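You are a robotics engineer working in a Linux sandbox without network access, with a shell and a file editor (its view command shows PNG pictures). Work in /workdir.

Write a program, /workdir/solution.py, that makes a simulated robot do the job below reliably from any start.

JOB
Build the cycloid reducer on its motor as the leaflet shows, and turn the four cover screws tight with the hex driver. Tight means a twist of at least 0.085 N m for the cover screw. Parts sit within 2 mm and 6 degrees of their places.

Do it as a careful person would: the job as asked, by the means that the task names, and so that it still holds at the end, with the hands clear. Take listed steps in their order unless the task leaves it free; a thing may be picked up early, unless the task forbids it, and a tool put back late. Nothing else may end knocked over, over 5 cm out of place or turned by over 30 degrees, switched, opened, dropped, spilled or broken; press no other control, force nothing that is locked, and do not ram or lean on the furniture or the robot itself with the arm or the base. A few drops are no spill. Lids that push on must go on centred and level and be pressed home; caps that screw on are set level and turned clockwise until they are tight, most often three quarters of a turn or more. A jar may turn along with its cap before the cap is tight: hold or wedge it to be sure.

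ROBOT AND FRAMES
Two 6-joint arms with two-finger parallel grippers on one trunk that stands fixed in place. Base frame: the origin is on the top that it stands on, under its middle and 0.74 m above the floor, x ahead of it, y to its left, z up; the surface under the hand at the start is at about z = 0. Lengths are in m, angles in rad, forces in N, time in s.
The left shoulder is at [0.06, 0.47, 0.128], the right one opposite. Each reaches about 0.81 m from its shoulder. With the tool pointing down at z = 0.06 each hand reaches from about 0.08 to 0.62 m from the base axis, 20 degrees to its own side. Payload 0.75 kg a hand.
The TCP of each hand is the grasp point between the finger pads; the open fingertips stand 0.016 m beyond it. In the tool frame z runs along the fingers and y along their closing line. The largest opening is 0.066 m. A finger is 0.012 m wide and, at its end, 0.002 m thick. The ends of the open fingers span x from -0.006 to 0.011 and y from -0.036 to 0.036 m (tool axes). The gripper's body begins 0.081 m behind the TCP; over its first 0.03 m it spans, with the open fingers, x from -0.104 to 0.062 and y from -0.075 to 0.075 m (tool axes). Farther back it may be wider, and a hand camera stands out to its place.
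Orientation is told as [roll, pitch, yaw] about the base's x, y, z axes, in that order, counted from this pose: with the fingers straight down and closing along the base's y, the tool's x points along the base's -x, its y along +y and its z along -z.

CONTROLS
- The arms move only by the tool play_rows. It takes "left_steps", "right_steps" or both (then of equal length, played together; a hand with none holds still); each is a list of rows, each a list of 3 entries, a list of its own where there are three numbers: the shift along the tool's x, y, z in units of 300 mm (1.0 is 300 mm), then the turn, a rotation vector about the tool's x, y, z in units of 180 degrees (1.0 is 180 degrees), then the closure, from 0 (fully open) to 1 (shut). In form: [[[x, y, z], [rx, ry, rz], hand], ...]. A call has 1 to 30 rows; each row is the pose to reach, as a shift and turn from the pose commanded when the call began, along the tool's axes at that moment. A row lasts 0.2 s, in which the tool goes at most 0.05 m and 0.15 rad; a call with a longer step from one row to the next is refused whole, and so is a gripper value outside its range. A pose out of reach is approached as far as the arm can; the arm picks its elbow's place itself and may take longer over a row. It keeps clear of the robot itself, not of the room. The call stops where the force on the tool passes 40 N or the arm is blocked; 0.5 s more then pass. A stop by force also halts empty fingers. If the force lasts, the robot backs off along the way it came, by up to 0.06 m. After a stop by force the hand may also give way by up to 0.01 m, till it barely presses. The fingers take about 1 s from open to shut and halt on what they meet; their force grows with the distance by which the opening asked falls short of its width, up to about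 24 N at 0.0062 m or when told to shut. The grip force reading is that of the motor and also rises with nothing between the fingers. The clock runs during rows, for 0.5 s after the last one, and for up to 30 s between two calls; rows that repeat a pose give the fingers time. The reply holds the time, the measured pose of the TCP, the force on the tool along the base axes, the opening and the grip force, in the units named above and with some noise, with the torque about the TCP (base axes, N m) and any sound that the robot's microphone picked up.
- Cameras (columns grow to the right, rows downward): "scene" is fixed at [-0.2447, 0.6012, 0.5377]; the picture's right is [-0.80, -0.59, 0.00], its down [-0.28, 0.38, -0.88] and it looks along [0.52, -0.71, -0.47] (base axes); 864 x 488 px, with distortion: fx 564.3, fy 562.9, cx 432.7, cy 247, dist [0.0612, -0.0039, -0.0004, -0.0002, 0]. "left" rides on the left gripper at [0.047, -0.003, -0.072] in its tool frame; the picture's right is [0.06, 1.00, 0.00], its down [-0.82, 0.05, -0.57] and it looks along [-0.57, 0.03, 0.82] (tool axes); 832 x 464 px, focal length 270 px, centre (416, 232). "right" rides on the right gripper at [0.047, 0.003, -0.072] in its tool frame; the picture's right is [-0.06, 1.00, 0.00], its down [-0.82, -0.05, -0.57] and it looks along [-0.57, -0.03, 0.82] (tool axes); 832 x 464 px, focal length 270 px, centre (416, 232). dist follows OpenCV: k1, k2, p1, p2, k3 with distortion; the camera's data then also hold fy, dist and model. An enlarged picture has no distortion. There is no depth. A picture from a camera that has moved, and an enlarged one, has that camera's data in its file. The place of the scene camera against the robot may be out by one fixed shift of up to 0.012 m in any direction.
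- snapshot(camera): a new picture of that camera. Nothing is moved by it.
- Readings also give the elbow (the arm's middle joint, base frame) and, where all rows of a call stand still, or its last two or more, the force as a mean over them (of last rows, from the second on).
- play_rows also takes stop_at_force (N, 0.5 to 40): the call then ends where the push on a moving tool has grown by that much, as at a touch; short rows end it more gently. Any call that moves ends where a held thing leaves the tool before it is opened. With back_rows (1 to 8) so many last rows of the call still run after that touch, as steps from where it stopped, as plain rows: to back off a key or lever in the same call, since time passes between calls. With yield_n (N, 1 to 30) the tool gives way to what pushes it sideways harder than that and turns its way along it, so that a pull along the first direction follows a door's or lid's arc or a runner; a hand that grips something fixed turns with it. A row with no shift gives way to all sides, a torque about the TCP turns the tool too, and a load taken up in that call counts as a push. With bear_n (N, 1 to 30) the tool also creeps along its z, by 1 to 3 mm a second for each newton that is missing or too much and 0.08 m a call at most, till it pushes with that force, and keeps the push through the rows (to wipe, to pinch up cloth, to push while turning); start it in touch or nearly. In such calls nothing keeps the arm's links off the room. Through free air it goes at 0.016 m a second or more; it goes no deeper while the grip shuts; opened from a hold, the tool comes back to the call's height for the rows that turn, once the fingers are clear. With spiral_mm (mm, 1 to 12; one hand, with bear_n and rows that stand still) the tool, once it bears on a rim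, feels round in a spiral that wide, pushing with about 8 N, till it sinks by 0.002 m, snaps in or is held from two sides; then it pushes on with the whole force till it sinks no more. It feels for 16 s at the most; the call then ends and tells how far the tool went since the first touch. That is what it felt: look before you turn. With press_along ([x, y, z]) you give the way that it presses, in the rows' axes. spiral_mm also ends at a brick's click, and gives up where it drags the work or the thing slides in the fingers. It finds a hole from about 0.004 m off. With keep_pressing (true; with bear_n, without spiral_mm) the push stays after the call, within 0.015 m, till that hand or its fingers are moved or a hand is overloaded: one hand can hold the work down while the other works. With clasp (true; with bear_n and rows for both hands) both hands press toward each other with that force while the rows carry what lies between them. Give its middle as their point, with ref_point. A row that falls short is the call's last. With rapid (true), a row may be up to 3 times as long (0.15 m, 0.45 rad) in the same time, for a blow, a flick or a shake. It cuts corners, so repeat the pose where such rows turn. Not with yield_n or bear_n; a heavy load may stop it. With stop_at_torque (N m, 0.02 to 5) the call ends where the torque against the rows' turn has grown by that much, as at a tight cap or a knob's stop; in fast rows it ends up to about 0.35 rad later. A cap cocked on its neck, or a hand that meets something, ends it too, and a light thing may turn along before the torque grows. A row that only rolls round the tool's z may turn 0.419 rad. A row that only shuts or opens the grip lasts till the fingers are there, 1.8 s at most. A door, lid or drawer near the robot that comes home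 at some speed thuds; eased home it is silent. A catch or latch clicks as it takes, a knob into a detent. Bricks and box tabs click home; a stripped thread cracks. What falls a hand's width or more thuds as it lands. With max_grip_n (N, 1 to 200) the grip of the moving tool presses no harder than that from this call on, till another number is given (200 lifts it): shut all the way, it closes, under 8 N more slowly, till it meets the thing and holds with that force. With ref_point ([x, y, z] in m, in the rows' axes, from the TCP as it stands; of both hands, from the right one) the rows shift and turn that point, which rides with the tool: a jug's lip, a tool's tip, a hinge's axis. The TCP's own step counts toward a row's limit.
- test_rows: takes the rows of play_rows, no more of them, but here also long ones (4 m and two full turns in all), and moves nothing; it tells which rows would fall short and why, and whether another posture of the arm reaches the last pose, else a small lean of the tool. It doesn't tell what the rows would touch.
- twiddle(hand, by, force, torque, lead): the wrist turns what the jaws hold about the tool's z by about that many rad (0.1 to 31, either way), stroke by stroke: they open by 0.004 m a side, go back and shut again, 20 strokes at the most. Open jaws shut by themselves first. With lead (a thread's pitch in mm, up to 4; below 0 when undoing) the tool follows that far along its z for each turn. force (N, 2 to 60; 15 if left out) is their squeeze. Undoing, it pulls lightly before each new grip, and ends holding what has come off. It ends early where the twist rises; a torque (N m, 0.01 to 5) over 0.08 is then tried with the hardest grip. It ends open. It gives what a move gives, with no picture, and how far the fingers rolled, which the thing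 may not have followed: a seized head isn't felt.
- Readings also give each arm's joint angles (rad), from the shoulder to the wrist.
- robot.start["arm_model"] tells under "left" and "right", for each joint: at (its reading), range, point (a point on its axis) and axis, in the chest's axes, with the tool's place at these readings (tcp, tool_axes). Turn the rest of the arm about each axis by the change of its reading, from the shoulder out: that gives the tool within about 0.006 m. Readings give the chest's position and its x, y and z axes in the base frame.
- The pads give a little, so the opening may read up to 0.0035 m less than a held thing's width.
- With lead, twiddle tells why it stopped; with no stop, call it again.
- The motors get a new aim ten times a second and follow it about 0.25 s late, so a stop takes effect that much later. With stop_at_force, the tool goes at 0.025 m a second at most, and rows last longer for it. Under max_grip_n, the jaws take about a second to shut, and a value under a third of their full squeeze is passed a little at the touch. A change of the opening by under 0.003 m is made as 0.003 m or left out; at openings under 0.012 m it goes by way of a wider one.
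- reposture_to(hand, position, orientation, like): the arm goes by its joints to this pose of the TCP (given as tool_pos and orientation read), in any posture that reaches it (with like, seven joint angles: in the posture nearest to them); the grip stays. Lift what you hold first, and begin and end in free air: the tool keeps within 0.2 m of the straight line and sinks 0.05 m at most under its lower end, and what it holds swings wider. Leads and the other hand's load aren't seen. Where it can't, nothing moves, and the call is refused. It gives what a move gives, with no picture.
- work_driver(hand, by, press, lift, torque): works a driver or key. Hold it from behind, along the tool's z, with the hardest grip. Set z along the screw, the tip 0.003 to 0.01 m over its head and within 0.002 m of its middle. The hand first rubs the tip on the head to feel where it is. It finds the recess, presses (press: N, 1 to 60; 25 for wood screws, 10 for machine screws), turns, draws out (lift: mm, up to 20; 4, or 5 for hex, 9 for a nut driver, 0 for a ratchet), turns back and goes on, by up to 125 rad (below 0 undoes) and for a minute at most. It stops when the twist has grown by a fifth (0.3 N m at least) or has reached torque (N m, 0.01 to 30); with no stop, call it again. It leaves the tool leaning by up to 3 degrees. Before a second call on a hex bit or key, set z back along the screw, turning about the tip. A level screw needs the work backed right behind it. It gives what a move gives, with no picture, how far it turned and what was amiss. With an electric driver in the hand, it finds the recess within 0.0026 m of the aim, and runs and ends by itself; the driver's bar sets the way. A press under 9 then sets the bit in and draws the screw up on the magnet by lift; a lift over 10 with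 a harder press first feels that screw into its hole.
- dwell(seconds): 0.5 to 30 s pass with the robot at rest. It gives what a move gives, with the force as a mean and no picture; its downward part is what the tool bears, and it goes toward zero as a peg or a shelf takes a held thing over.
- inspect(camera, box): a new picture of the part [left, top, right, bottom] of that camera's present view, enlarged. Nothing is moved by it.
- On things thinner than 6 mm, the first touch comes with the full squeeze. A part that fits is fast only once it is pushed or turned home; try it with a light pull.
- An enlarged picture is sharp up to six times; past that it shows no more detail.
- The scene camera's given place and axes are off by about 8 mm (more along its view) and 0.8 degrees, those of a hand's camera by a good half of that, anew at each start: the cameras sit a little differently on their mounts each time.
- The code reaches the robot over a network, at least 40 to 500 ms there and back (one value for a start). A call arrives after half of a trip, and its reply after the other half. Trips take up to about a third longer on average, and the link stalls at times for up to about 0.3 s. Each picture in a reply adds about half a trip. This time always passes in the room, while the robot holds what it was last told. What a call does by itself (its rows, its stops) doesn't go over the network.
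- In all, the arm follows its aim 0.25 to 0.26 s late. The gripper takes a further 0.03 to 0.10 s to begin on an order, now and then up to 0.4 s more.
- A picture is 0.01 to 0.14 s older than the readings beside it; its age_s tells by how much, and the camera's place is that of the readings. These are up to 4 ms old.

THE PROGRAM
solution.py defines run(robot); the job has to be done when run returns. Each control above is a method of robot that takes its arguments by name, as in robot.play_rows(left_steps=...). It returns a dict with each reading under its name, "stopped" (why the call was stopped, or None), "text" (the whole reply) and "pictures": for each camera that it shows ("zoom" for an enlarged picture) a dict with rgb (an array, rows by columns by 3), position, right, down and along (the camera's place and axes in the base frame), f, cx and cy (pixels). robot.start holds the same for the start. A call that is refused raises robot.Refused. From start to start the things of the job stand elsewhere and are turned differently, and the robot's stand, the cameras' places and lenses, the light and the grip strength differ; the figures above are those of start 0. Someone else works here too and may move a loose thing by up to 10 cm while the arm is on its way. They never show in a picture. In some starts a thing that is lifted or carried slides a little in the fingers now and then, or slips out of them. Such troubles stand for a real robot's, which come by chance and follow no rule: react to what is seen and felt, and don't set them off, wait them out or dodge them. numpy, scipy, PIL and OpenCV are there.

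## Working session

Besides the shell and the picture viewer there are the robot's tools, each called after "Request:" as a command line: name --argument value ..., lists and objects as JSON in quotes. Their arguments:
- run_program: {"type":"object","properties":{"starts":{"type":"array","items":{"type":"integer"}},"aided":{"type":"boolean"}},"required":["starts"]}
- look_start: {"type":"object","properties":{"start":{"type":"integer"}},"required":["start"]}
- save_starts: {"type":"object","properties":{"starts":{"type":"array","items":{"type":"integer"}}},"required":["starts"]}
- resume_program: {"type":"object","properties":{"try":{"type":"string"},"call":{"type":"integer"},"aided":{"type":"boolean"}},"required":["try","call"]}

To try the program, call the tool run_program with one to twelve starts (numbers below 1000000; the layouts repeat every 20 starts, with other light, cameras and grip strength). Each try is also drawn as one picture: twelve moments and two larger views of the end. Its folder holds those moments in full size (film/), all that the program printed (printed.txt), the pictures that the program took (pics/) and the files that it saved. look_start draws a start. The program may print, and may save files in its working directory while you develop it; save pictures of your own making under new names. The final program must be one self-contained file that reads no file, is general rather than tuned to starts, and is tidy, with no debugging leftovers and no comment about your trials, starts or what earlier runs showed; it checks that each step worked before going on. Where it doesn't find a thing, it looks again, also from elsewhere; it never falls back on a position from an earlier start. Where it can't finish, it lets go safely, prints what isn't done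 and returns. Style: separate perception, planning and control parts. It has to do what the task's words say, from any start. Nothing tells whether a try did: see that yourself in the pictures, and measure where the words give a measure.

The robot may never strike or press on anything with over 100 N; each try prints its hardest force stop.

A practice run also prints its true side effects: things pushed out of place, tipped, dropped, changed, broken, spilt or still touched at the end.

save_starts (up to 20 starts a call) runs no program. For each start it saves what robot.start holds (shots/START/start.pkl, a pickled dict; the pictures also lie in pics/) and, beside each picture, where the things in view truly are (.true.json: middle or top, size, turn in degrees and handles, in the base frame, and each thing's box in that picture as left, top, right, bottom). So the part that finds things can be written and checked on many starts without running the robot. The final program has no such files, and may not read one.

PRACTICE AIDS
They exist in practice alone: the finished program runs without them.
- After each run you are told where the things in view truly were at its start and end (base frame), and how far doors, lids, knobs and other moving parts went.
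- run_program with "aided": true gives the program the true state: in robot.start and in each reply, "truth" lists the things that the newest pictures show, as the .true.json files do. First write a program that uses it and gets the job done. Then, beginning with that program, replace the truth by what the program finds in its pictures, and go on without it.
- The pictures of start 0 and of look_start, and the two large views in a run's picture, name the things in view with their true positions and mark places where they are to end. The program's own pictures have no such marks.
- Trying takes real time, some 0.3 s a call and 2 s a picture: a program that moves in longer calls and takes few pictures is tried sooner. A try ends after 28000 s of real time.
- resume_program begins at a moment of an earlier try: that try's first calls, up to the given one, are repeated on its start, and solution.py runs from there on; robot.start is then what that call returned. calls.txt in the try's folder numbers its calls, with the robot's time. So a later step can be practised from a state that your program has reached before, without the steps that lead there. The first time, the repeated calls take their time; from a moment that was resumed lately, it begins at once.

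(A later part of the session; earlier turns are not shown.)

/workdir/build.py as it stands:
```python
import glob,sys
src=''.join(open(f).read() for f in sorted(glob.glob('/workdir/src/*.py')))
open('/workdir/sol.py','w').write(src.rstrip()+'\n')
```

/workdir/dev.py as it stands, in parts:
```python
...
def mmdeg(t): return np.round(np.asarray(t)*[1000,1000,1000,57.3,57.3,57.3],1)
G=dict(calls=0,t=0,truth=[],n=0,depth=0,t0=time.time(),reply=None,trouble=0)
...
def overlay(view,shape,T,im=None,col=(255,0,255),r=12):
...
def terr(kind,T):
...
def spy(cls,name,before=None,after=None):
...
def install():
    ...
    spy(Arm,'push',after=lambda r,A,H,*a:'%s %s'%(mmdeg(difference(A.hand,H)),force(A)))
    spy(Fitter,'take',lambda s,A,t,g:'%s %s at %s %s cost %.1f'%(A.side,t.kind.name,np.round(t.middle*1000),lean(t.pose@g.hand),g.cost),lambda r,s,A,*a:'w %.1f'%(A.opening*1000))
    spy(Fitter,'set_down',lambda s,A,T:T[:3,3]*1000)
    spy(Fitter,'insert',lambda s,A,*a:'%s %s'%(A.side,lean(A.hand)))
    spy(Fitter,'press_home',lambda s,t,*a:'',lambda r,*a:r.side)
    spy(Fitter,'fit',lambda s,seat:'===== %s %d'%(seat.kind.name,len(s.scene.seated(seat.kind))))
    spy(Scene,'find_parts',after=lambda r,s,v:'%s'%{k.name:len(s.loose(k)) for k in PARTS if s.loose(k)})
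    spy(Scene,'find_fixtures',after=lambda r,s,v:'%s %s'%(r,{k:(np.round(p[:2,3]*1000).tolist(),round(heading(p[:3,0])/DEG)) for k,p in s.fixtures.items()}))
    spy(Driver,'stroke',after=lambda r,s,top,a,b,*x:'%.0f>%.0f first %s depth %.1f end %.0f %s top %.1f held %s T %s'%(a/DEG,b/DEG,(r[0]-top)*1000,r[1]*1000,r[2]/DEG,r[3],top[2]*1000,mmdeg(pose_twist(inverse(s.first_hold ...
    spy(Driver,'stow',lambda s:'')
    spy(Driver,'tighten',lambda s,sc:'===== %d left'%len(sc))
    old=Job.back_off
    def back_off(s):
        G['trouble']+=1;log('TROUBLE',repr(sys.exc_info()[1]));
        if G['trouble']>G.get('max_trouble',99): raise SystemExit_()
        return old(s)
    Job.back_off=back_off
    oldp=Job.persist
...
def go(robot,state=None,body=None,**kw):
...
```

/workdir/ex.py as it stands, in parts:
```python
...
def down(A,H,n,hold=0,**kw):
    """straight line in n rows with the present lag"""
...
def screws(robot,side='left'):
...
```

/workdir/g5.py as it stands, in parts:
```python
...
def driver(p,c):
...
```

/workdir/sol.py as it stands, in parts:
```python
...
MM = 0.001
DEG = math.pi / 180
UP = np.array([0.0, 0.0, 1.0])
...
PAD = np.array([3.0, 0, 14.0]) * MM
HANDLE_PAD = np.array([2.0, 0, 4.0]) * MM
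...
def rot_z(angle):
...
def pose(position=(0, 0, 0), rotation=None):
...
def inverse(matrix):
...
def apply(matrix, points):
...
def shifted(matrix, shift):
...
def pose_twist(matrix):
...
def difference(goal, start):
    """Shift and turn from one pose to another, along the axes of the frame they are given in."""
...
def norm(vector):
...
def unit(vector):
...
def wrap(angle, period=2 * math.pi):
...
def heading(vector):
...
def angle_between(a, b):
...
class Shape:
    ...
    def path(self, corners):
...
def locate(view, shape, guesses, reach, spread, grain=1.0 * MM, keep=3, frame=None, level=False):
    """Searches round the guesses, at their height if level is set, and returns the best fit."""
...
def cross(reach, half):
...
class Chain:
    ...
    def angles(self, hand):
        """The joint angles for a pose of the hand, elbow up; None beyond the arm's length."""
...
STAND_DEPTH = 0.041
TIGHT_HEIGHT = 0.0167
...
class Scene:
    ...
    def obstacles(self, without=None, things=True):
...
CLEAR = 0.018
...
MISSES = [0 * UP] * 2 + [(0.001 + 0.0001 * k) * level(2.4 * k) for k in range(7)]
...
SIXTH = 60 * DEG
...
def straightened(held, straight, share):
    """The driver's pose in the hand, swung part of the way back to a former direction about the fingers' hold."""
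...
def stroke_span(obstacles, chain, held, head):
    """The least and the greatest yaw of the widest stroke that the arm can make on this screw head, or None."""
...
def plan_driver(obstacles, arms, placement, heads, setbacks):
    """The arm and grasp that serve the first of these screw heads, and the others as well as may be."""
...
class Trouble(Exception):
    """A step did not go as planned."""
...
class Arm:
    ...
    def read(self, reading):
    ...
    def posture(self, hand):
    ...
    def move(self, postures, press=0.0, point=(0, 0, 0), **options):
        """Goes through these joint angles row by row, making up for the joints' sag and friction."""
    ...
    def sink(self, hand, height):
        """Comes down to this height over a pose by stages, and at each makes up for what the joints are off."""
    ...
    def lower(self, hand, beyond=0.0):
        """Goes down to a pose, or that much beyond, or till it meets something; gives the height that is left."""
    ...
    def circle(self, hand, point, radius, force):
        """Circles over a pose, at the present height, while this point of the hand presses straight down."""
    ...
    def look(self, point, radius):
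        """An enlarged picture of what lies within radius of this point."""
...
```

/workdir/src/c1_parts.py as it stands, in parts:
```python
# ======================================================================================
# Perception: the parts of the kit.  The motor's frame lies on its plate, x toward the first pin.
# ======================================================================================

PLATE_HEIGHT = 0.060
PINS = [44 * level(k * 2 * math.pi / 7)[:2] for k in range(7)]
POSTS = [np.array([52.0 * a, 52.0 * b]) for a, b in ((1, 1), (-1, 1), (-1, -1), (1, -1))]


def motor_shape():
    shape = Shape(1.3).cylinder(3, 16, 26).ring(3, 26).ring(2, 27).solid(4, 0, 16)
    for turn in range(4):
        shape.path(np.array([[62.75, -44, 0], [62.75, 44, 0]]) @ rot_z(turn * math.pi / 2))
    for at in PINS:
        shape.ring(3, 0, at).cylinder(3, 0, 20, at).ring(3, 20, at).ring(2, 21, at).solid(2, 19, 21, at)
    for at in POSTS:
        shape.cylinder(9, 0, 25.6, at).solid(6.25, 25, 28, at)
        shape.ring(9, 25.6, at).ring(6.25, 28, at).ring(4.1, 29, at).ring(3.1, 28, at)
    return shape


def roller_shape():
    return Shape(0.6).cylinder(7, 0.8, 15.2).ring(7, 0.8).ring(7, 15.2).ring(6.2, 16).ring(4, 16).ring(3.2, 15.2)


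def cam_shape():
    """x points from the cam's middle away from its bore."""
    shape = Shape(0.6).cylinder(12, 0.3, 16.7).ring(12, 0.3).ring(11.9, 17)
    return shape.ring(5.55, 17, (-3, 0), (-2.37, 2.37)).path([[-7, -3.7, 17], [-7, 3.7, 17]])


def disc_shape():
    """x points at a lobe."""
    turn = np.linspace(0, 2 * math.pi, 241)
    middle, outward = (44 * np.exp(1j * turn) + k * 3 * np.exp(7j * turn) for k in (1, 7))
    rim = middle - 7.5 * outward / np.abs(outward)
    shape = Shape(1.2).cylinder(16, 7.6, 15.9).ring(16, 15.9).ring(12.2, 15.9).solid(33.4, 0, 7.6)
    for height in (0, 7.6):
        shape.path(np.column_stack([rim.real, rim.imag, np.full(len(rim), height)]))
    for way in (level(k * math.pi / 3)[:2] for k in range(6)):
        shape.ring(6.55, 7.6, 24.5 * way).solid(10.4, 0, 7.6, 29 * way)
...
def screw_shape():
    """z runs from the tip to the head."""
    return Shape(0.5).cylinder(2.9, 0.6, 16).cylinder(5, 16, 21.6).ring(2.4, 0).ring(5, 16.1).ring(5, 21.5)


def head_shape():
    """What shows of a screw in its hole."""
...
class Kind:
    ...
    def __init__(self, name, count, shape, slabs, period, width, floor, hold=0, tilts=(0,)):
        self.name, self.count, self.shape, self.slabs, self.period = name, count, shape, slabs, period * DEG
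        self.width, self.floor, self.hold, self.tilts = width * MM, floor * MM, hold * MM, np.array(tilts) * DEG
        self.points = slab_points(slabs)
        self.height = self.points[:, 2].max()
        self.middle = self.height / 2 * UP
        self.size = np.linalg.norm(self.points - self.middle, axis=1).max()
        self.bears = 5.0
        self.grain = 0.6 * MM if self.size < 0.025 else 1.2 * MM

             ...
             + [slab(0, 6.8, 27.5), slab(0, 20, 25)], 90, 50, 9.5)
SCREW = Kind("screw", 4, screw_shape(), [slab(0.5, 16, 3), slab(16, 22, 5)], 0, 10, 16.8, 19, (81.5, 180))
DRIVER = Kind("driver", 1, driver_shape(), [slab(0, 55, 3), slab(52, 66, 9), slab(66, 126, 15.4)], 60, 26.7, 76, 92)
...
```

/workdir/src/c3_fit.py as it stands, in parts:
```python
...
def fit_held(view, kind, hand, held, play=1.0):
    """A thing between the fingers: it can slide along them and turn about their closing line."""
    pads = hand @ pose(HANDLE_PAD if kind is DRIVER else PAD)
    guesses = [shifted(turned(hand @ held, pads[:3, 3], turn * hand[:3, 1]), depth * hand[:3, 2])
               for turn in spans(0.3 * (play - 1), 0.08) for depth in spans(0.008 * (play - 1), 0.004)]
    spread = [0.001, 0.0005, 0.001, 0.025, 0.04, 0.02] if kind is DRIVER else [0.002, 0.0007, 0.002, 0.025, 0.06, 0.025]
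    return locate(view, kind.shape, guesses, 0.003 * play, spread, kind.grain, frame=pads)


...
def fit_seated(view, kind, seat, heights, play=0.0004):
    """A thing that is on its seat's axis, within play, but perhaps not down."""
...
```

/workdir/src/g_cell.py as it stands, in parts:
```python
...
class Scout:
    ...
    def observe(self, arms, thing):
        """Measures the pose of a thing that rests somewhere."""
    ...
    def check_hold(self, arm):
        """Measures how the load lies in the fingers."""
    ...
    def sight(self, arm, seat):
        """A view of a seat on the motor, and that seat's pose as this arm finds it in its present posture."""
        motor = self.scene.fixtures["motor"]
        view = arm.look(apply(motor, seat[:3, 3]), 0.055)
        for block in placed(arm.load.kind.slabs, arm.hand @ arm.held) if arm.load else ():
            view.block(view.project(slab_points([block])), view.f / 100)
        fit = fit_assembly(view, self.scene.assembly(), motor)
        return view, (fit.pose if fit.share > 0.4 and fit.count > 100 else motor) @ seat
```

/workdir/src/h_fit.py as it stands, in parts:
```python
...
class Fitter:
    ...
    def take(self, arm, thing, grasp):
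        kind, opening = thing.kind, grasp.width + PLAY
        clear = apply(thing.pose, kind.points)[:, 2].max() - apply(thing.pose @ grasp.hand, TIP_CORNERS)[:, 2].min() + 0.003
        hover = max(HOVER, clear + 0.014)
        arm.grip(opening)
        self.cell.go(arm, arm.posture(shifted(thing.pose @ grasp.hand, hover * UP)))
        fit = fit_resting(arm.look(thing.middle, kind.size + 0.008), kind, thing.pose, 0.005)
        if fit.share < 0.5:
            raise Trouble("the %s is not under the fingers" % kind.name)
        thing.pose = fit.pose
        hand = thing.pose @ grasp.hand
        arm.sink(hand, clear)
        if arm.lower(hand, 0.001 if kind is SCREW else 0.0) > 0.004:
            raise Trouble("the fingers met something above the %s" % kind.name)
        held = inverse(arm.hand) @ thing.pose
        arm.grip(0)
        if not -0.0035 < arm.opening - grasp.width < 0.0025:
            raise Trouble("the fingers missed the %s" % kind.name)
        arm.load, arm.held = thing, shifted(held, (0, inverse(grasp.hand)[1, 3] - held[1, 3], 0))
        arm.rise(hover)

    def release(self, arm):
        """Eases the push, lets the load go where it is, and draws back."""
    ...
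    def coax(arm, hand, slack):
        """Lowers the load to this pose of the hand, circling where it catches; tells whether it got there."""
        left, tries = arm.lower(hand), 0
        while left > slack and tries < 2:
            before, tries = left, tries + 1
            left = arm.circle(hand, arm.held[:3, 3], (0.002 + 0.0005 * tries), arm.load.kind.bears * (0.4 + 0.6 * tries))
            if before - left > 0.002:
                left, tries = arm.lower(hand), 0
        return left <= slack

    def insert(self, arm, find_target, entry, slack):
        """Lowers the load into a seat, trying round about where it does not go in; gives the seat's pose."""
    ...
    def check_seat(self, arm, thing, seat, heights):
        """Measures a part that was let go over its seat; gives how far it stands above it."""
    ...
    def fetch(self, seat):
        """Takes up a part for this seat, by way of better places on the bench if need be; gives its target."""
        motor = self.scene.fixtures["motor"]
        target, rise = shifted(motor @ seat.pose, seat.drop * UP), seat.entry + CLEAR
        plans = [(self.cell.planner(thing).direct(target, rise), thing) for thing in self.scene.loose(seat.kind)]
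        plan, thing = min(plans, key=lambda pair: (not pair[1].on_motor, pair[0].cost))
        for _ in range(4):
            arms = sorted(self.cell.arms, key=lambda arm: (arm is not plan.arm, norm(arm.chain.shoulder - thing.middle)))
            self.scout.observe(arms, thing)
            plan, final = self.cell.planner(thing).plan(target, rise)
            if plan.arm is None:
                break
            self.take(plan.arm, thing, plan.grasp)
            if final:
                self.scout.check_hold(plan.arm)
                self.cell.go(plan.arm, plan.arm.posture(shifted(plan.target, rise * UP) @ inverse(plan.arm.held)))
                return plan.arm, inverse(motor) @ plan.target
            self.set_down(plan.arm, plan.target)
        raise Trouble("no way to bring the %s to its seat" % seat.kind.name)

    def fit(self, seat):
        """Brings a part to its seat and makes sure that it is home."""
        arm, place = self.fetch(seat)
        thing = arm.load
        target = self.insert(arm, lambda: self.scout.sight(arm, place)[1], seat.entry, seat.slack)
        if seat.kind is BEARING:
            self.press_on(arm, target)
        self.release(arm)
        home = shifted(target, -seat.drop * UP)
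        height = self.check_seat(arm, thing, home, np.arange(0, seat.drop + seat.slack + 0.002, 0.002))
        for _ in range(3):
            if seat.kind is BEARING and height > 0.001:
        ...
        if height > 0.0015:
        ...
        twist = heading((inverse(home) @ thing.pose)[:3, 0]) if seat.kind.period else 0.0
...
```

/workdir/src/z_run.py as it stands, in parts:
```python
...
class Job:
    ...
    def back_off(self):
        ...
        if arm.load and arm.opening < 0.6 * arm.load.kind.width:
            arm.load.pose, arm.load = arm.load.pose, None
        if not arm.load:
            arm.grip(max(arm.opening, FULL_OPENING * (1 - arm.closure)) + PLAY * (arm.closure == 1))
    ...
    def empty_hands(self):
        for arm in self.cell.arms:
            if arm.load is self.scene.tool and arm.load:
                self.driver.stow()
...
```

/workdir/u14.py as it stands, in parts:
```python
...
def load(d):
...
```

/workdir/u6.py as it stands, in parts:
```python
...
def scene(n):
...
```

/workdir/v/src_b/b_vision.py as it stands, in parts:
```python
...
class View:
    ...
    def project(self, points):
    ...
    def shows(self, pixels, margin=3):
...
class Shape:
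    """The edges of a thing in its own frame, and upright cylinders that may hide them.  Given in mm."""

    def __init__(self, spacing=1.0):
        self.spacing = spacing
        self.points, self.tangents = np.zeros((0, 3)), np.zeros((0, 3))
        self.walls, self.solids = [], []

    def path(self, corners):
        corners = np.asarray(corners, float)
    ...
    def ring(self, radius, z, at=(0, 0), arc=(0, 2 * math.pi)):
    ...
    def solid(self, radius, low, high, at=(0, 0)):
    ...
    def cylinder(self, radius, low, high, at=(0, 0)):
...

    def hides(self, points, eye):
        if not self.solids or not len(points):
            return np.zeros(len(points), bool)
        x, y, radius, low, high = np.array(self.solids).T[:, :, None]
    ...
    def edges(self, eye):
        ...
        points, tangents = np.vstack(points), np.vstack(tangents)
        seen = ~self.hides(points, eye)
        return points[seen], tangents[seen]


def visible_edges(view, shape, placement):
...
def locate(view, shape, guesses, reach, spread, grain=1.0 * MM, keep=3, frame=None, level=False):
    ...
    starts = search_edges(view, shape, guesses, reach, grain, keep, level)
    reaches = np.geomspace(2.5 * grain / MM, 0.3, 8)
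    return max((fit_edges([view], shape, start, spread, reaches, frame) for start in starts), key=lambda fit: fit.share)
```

View /workdir/v/m.png

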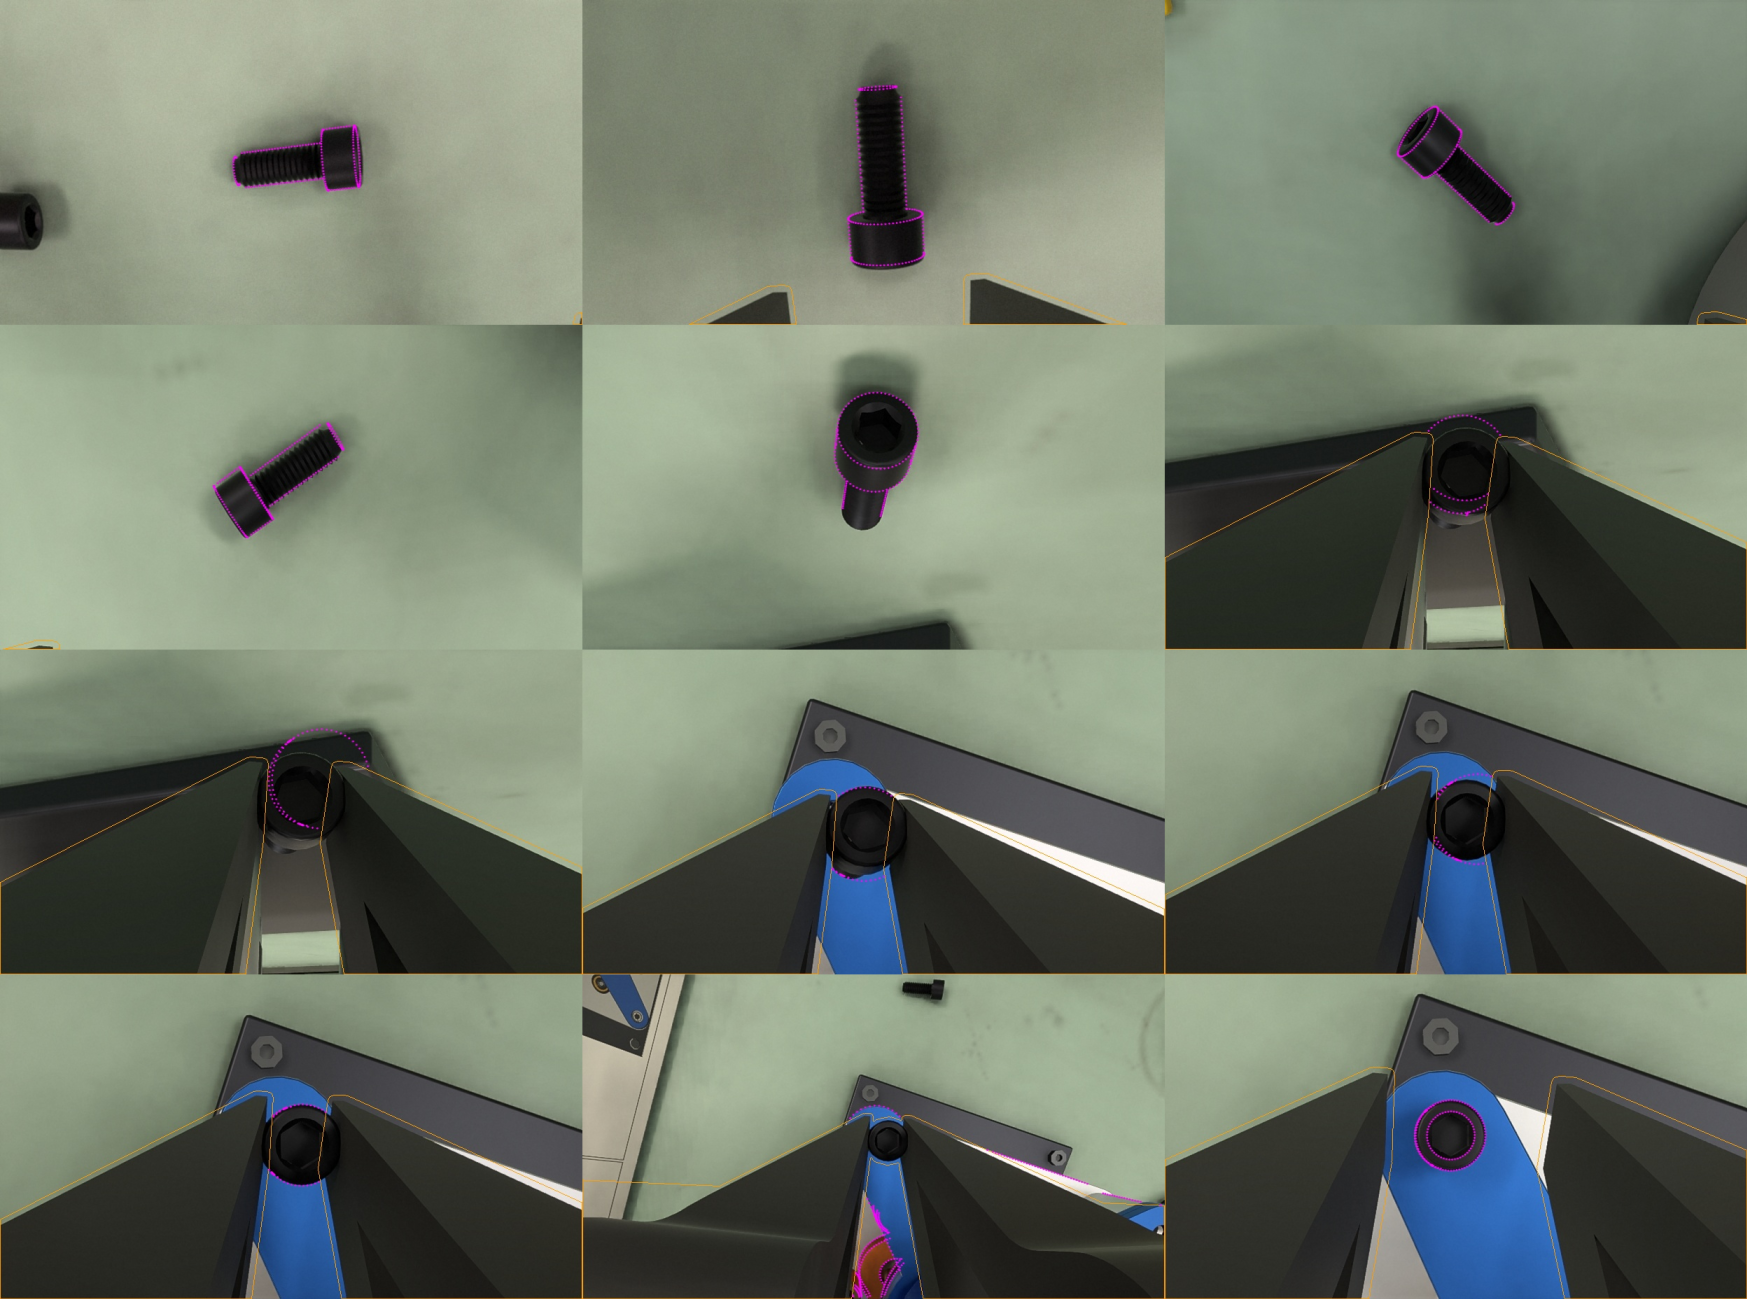

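```bash
cd /workdir && python3 - <<'E'
p='src/b_vision.py';s=open(p).read()
s=s.replace('''    """The edges of a thing in its own frame, and upright cylinders that may hide them.  Given in mm."""

    def __init__(self, spacing=1.0):
        self.spacing = spacing
''','''    """The edges of a thing in its own frame, and upright cylinders that may hide them.  Given in mm.

    Its edges are true within rough.  Of a black thing only the outline shows.
    """

    def __init__(self, spacing=1.0, rough=0.3, black=False):
        self.spacing, self.rough, self.black = spacing, rough, black
''')
s=s.replace('''    def hides(self, points, eye):
        if not self.solids''','''    def hides(self, points, eye):
        """For each point, whether a solid lies between it and the eye (one for all, or one for each)."""
        if not self.solids''')
s=s.replace('''        seen = ~self.hides(points, eye)
''','''        seen = ~self.hides(points, eye)
        if self.black:
            seen &= ~self.hides(points, 2 * points - eye)
''')
s=s.replace("np.geomspace(2.5 * grain / MM, 0.3, 8)","np.geomspace(2.5 * grain / MM, shape.rough, 8)")
open(p,'w').write(s)
p='src/c1_parts.py';s=open(p).read()
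s=s.replace("return Shape(0.5).cylinder(2.9, 0.6, 16).cylinder(5, 16, 21.6).ring(2.4, 0).ring(5, 16.1).ring(5, 21.5)",
"""shape = Shape(0.4, 0.6, True).cylinder(2.8, 0.5, 16).solid(2.2, 0, 1).ring(2.2, 0).ring(2.8, 0.5)
    return shape.cylinder(5, 16, 21.5).solid(4.5, 21, 22).ring(5, 16).ring(5, 21.5).ring(4.5, 22)""")
open(p,'w').write(s)
E
python3 build.py; cat > u21.py <<'E'
import sys,glob
from dev import *
ims=[]
for f in sys.argv[1:]:
    name,a,kw,P,truth=pickle.load(open(f,'rb'));G['truth']=truth
    r=getattr(sol,name)(*a,**kw);k=a[1]
    print(f[5:],'%.2f/%d'%(r.share,r.count),mmdeg(difference(r.pose@pose(k.middle),P@pose(k.middle))),terr(k,r.pose))
    im=overlay(a[0],head_shape() if name=='fit_seated' and k is SCREW else k.shape,r.pose);c=a[0].project(apply(r.pose,k.middle)).astype(int)
    x=int(np.clip(c[0]-200,0,im.shape[1]-400));y=int(np.clip(c[1]-170,0,im.shape[0]-340));ims.append(im[y:y+340,x:x+400])
while len(ims)%4: ims.append(ims[0]*0)
cv2.imwrite('v/m.png',np.vstack([np.hstack(ims[i:i+4]) for i in range(0,len(ims),4)]))
E
python3 u21.py runs/042_start*/fits/*{fallen,resting}_screw.pkl
```

```text
042_start0/fits/116_fallen_screw.pkl 0.91/219 [-0.1 -0.1  0.4 -0.  -0.1 -0.2] true-err [-1.5  1.9 -1.9] tilt 81
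042_start0/fits/117_fallen_screw.pkl 0.94/213 [-0.1 -0.   0.4 -0.  -0.1 -0.1] true-err [-1.1  1.4 -1.6] tilt 81
042_start0/fits/119_fallen_screw.pkl 0.94/213 [ 0.   0.   0.   0.1 -0.1 -0.2] true-err [-2.8  1.4 -1.8] tilt 81
042_start1/fits/110_fallen_screw.pkl 0.93/216 [-0.   0.   0.1  0.1  0.1  0. ] true-err [10.5 -0.7 -1.2] tilt 81
042_start3/fits/125_fallen_screw.pkl 0.95/218 [-0.1  0.   0.1 -0.1  0.1 -0. ] true-err [-8.5 -1.2 -1.9] tilt 81
042_start5/fits/121_fallen_screw.pkl 0.93/215 [ 0.2 -0.2 -0.7 -0.  -0.1  0. ] true-err [ 4.3  2.  -1.6] tilt 81
042_start5/fits/122_fallen_screw.pkl 0.90/238 [-1.  -0.6 -3.3 -0.  -0.1 -0.2] true-err [ 3.7  2.2 -1.8] tilt 81
042_start5/fits/132_fallen_screw.pkl 0.95/215 [ 0.1 -0.3 -0.8 -0.2 -0.   0.1] true-err [ 6.   1.  -1.7] tilt 81
042_start0/fits/118_resting_screw.pkl 0.89/218 [ 0.1 -0.   0.7 -0.  -0.1 -0.1] true-err [-2.4  1.2 -2.3] tilt 81
042_start5/fits/123_resting_screw.pkl 0.97/173 [ 0.2 -0.  -0.3  0.   0.1  0.2] true-err [ 5.6  1.9 -1.8] tilt 81
```

View /workdir/v/m.png

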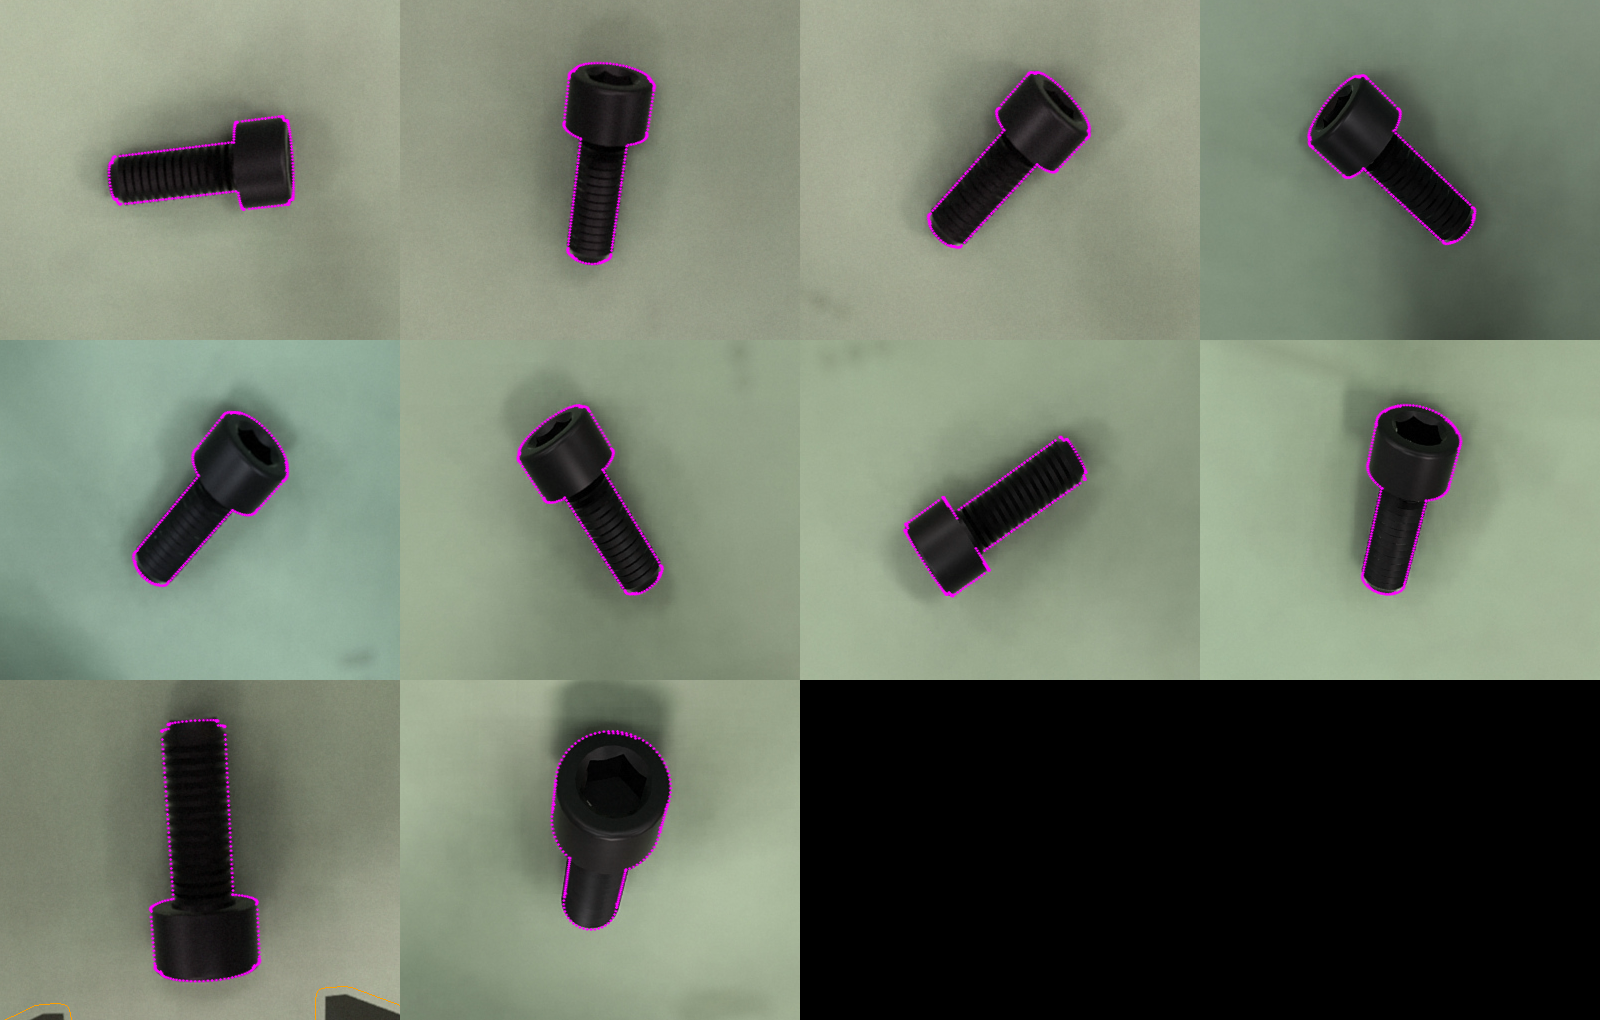

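```bash
cd /workdir && sed -i 's/cylinder(2.8, 0.5, 16).solid(2.2, 0, 1).ring(2.2, 0).ring(2.8, 0.5)/cylinder(2.9, 0.6, 16).solid(2.2, 0, 1).ring(2.2, 0).ring(2.9, 0.6)/' src/c1_parts.py && python3 build.py && cat > u22.py <<'E'
import sys,glob
from dev import *
ims=[];h0=None
for f in sys.argv[1:]:
    name,a,kw,P,truth=pickle.load(open(f,'rb'));G['truth']=truth
    view,k,hand,held=a[:4]
    if h0 is None: h0=held
    view.blocked[:]=0
    pads=hand@h0@pose(k.hold*UP);pads=pose(pads[:3,3],hand[:3,:3])
    r=locate(view,k.shape,[hand@h0],.004,[.0012,.0005,.0012,.02,.06,.02],k.grain,frame=pads)
    H=inverse(hand)@r.pose
    print(f[5:],'%.2f/%d'%(r.share,r.count),'head',apply(h0,k.hold*UP)*1000,apply(H,k.hold*UP)*1000,'tip',h0[:3,3]*1000,H[:3,3]*1000,terr(k,r.pose),'tilt %.0f'%(angle_between(r.pose[:3,2],UP)/DEG))
    view.rgb=(255*(view.rgb/255.)**.5).astype(np.uint8)
    im=overlay(view,k.shape,r.pose,r=7);c=a[0].project(apply(r.pose,k.middle)).astype(int)
    x=int(np.clip(c[0]-130,0,im.shape[1]-260));y=int(np.clip(c[1]-130,0,im.shape[0]-260));ims.append(cv2.resize(im[y:y+260,x:x+260],None,fx=2,fy=2,interpolation=cv2.INTER_CUBIC))
while len(ims)%3: ims.append(ims[0]*0)
cv2.imwrite('v/m.png',np.vstack([np.hstack(ims[i:i+3]) for i in range(0,len(ims),3)]))
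E
python3 u22.py runs/042_start5/fits/12{4,6,8}_held_screw.pkl
```

```text
042_start5/fits/124_held_screw.pkl 0.97/119 head [ 5.6  0.  15.2] [ 4.8  0.2 15. ] tip [-6.9  0.  29.6] [-7.   0.4 29.9] true-err [ 6.6  2.5 -1.4] tilt 81 tilt 79
042_start5/fits/126_held_screw.pkl 0.97/120 head [ 5.6  0.  15.2] [ 4.9  0.2 15. ] tip [-6.9  0.  29.6] [-7.4  0.2 29.4] true-err [ 5.5  4.4 -1.7] tilt 14 tilt 14
042_start5/fits/128_held_screw.pkl 0.91/113 head [ 5.6  0.  15.2] [ 2.6  0.6 15.4] tip [-6.9  0.  29.6] [-8.5  0.6 30.8] true-err [ 4.9  5.4 -4. ] tilt 0 tilt 8
```

View /workdir/v/m.png

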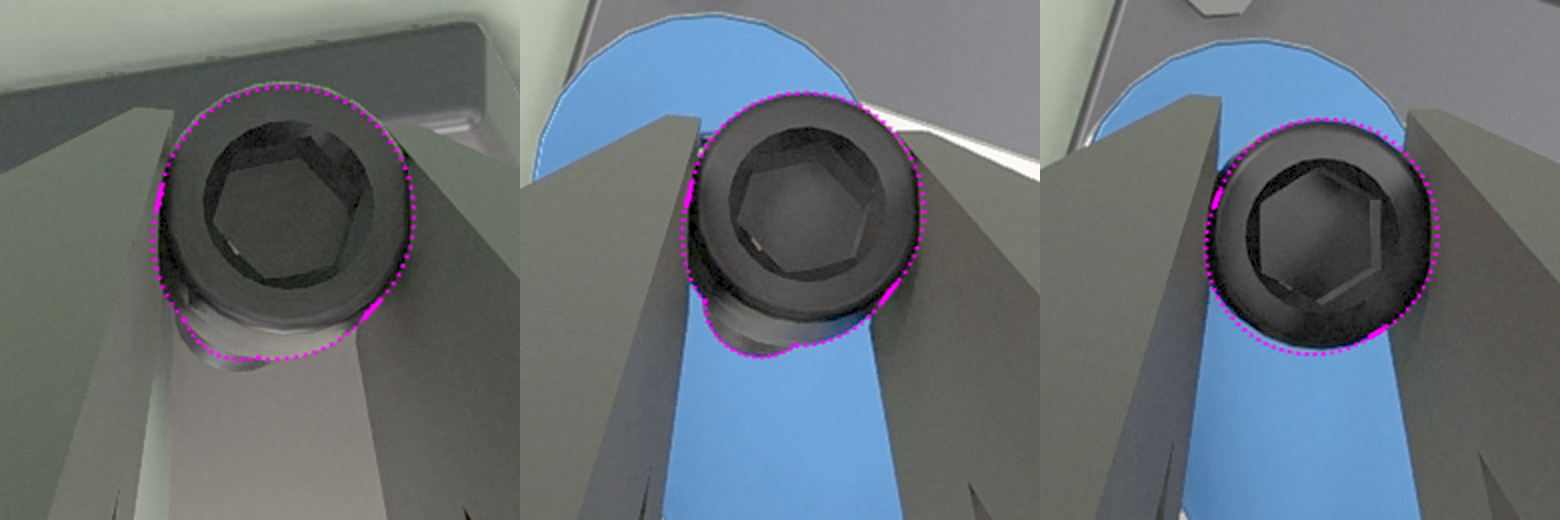

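```bash
cd /workdir && python3 - <<'E'
p='src/c3_fit.py';s=open(p).read()
s=s.replace('''    pads = hand @ pose(HANDLE_PAD if kind is DRIVER else PAD)
''','''    if kind is SCREW:
        view.blocked[:] = 0
    pads = hand @ pose(HANDLE_PAD if kind is DRIVER else PAD)
''')
open(p,'w').write(s)
p='src/c1_parts.py';s=open(p).read()
s=s.replace("        self.bears = 5.0\n","").replace("0, 10, 16.8, 19, (81.5, 180))","0, 10, 16.8, 18.4, (81.5, 180))")
open(p,'w').write(s)
p='src/h_fit.py';s=open(p).read()
s=s.replace('''        left, tries = arm.lower(hand), 0
        while left > slack and tries < 2:
            before, tries = left, tries + 1
            left = arm.circle(hand, arm.held[:3, 3], (0.002 + 0.0005 * tries), arm.load.kind.bears * (0.4 + 0.6 * tries))
            if before - left > 0.002:
''','''        efforts = ((0.002, 3), (0.003, 4)) if arm.load.kind is SCREW else ((0.0025, 5), (0.003, 8))
        left, tries = arm.lower(hand), 0
        while left > slack and tries < len(efforts):
            before, left, tries = left, arm.circle(hand, arm.held[:3, 3], *efforts[tries]), tries + 1
            if before - left > 0.002:
''')
s=s.replace('''                self.scout.check_hold(plan.arm)
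                self.cell.go''','''                self.cell.go''')
open(p,'w').write(s)
open('src/i_drive.py','w').write('''# ======================================================================================
# Control: driving the screws
# ======================================================================================

THREAD_PITCH = 1.0 * MM
TIGHT_TORQUE = 0.15

# Where the bit's tip was once it was set, whether it sat in the socket while turning, the yaw that
# it reached, and whether the twist stopped it there.
Stroke = collections.namedtuple("Stroke", "tip engaged yaw stopped")


class Driver:
    """Works the hex driver stroke by stroke."""

    def __init__(self, cell, scout, fitter):
        self.cell, self.scene, self.scout, self.fitter = cell, cell.scene, scout, fitter
        self.first_hold = None

    @property
    def arm(self):
        return next((arm for arm in self.cell.arms if arm.load and arm.load.kind is DRIVER), None)

    def slipped(self):
        moved = inverse(self.first_hold) @ self.arm.held
        return angle_between(moved[:3, 2], UP) > 7 * DEG or abs(moved[2, 3]) > 0.012

    def span(self, screw):
        return stroke_span(self.scene.obstacles(self.scene.tool), self.arm.chain, self.arm.held, screw.top)

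    def equip(self, screws):
        """Sees to it that an arm holds the driver in a way that suits the first of these screws."""
        if self.arm and (self.slipped() or not self.span(screws[0])):
            self.stow()
        if not self.arm:
            tool, heads, arms = self.scene.tool, [screw.top for screw in screws], self.cell.arms
            self.scout.observe(sorted(arms, key=lambda arm: norm(arm.chain.shoulder - tool.middle)), tool)
            plan = plan_driver(self.scene.obstacles(tool), arms, tool.pose, heads, self.cell.setbacks)
            if plan.arm is None:
                raise Trouble("no way to bring the driver to the screw")
            self.first_hold = inverse(plan.grasp.hand)
            self.fitter.take(plan.arm, tool, plan.grasp)
            self.scout.check_hold(plan.arm)
            self.first_hold = plan.arm.held

    def stow(self):
        """Puts the driver back into its stand as it stood."""
        arm, tool, home = self.arm, self.scene.tool, self.scene.tool.pose
        self.cell.go(arm, arm.posture(shifted(home, (STAND_DEPTH + CLEAR) * UP) @ inverse(arm.held)))
        self.fitter.insert(arm, lambda: home, STAND_DEPTH, 0.004)
        self.fitter.release(arm)
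        self.fitter.check_seat(arm, tool, home, [0])

    def sight(self, screw, yaw):
        """Measures a screw's head from beside the driver; gives its top, and its height over the tight place."""
        arm, motor = self.arm, self.scene.fixtures["motor"]
        hand = pose(screw.top, rot_z(yaw)) @ inverse(arm.held)
        ahead = unit((screw.top - apply(hand, arm.mount[:3, 3])) * (1, 1, 0))
        self.cell.go(arm, arm.posture(shifted(hand, 0.022 * UP - 0.03 * ahead + 0.014 * np.cross(UP, ahead))))
        self.scout.check_hold(arm)
        place = pose([*apply(inverse(motor), screw.top)[:2], TIGHT_HEIGHT])
        tight = self.scout.sight(arm, place)
        fit = fit_seated(arm.look(screw.top, 0.02), SCREW, tight, np.arange(0, 0.008, 0.0015))
        if fit.share < 0.35:
            raise Trouble("a screw's head is not to be seen")
        height = fit.pose[2, 3] - tight[2, 3]
        screw.pose = motor @ shifted(place, height * UP)
        return apply(fit.pose, SCREW.height * UP), height

    def postures(self, top, stations, held=None):
        """For each (yaw, height of the tip over the head), the arm's joint angles."""
        grasp = inverse(self.arm.held if held is None else held)
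        return [self.arm.posture(pose(top + height * UP, rot_z(yaw)) @ grasp) for yaw, height in stations]

    def stroke(self, top, start, end):
        """Sets the bit into the socket, turns it clockwise from start toward end and draws it out."""
        arm = self.arm
        arm.sink(pose(top, rot_z(start)) @ inverse(arm.held), 0.004)
        self.scout.check_hold(arm)
        bit, arm.sought = arm.held[:3, 3], arm.angles
        stations = [(start, z * MM) for z in (3, 1, -1, -2, -2)] + [(start + a * DEG, -2 * MM) for a in (0, 3, 1, -2, -5)]
        arm.move(self.postures(top, stations), np.r_[0, 0, 0, 3, 7, [10] * 5], bit)
        tip = apply(arm.hand, bit)
        inside = top[2] - tip[2] > 0.002
        held = straightened(arm.held, self.first_hold, 0.4) if inside else arm.held
        yaws, stopped = np.linspace(start - 5 * DEG, end, math.ceil((start - end) / 0.12))[1:], False
        try:
            arm.move(self.postures(top, [(yaw, -2 * MM) for yaw in yaws], held), 6 if inside else 10, bit,
                     stop_at_torque=TIGHT_TORQUE)
        except Stopped as stop:
            if "torque" not in str(stop):
                raise
            middle = (start + end) / 2
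            end, stopped = middle + wrap(heading((arm.hand @ held)[:3, 0]) - middle), True
        engaged = top[2] - apply(arm.hand, bit)[2] > 0.002
        arm.move(self.postures(top, [(end + 2 * DEG, z * MM) for z in (-2, -2, 2, 6, 10, 14)]), np.r_[4, [0] * 5], bit)
        return Stroke(tip, engaged, end, stopped)

    def work(self, top, low, high):
        """Makes strokes between these yaws for as long as that goes well; True once the twist has stopped two in a row."""
        self.cell.go(self.arm, self.postures(top, [(high, 0.016)])[0])
        start, stops, misses = high, 0, 0
        for _ in range(45):
            stroke = self.stroke(top + MISSES[misses], start, low)
            if stroke.engaged:
                stops, misses = stops + 1 if stroke.stopped else 0, 0
                drawn = 0.4 * (stroke.tip - top) * (1, 1, 0) if top[2] - stroke.tip[2] > 0.001 else 0
                top = top + drawn - (start - stroke.yaw) / (2 * math.pi) * THREAD_PITCH * UP
            else:
                misses += 1
            if stops == 2 or misses == 5 or self.slipped():
                break
            start = high - (high - stroke.yaw - 4 * DEG) % SIXTH
            yaws = np.linspace(stroke.yaw, start, math.ceil(abs(start - stroke.yaw) / 0.135) + 1)
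            self.arm.move(self.postures(top, [(yaw, 0.015) for yaw in yaws]))
        return stops == 2

    def tighten(self, screws):
        """Turns the first of these screws till the twist stops the hand and the head is seen to be down."""
        screw, stopped = screws[0], False
        for _ in range(8):
            self.equip(screws)
            span = self.span(screw)
            if not span:
                raise Trouble("no room to turn the driver")
            top, height = self.sight(screw, span[1])
            if stopped and height < 0.0012:
                screw.tight = True
                return
            stopped = self.work(top, *span)
        raise Trouble("a screw does not get tight")


''')
p='src/g_cell.py';s=open(p).read()
s=s.replace('''"""A view of a seat on the motor, and that seat's pose as this arm finds it in its present posture."""''','''"""The pose of a seat on the motor, as this arm finds it in its present posture."""''')
s=s.replace("return view, (fit.pose if","return (fit.pose if")
open(p,'w').write(s)
p='src/h_fit.py';s=open(p).read()
s=s.replace("self.scout.sight(arm, place)[1]","self.scout.sight(arm, place)")
open(p,'w').write(s)
p='src/z_run.py';s=open(p).read()
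s=s.replace('''            arm.load.pose, arm.load = arm.load.pose, None
''','''            self.scene.things.remove(arm.load)
            arm.load = None
''')
s=s.replace('''            if arm.load is self.scene.tool and arm.load:''','''            if arm is self.driver.arm:''')
open(p,'w').write(s)
p='dev.py';s=open(p).read()
a=s.index("    spy(Driver,'stroke'");b=s.index("    spy(Driver,'stow'")
s=s[:a]+"""    spy(Driver,'stroke',after=lambda r,s,top,a,b,*x:'%.0f>%.0f tip %s %s end %.0f %s top %.1f held %s T %s'%(a/DEG,b/DEG,(r.tip-top)*1000,r.engaged,r.yaw/DEG,'STOP'*r.stopped,top[2]*1000,mmdeg(pose_twist(inverse(s.first_hold)@s.arm.held))[[0,1,2,4]],[t['foot_top_z'][1] for t in G['truth'] if t['name']=='cover screw' and norm(np.array(t['centre'][:2])-top[:2])<.018]))
"""+s[b:]
open(p,'w').write(s)
open('solution.py','w').write('''import sys
sys.path.insert(0,'/workdir')
import dev
def run(robot): dev.go(robot,max_trouble=6)
''')
E
python3 build.py && python3 -c "import dev; dev.install()"
```

```text
(no output)
```

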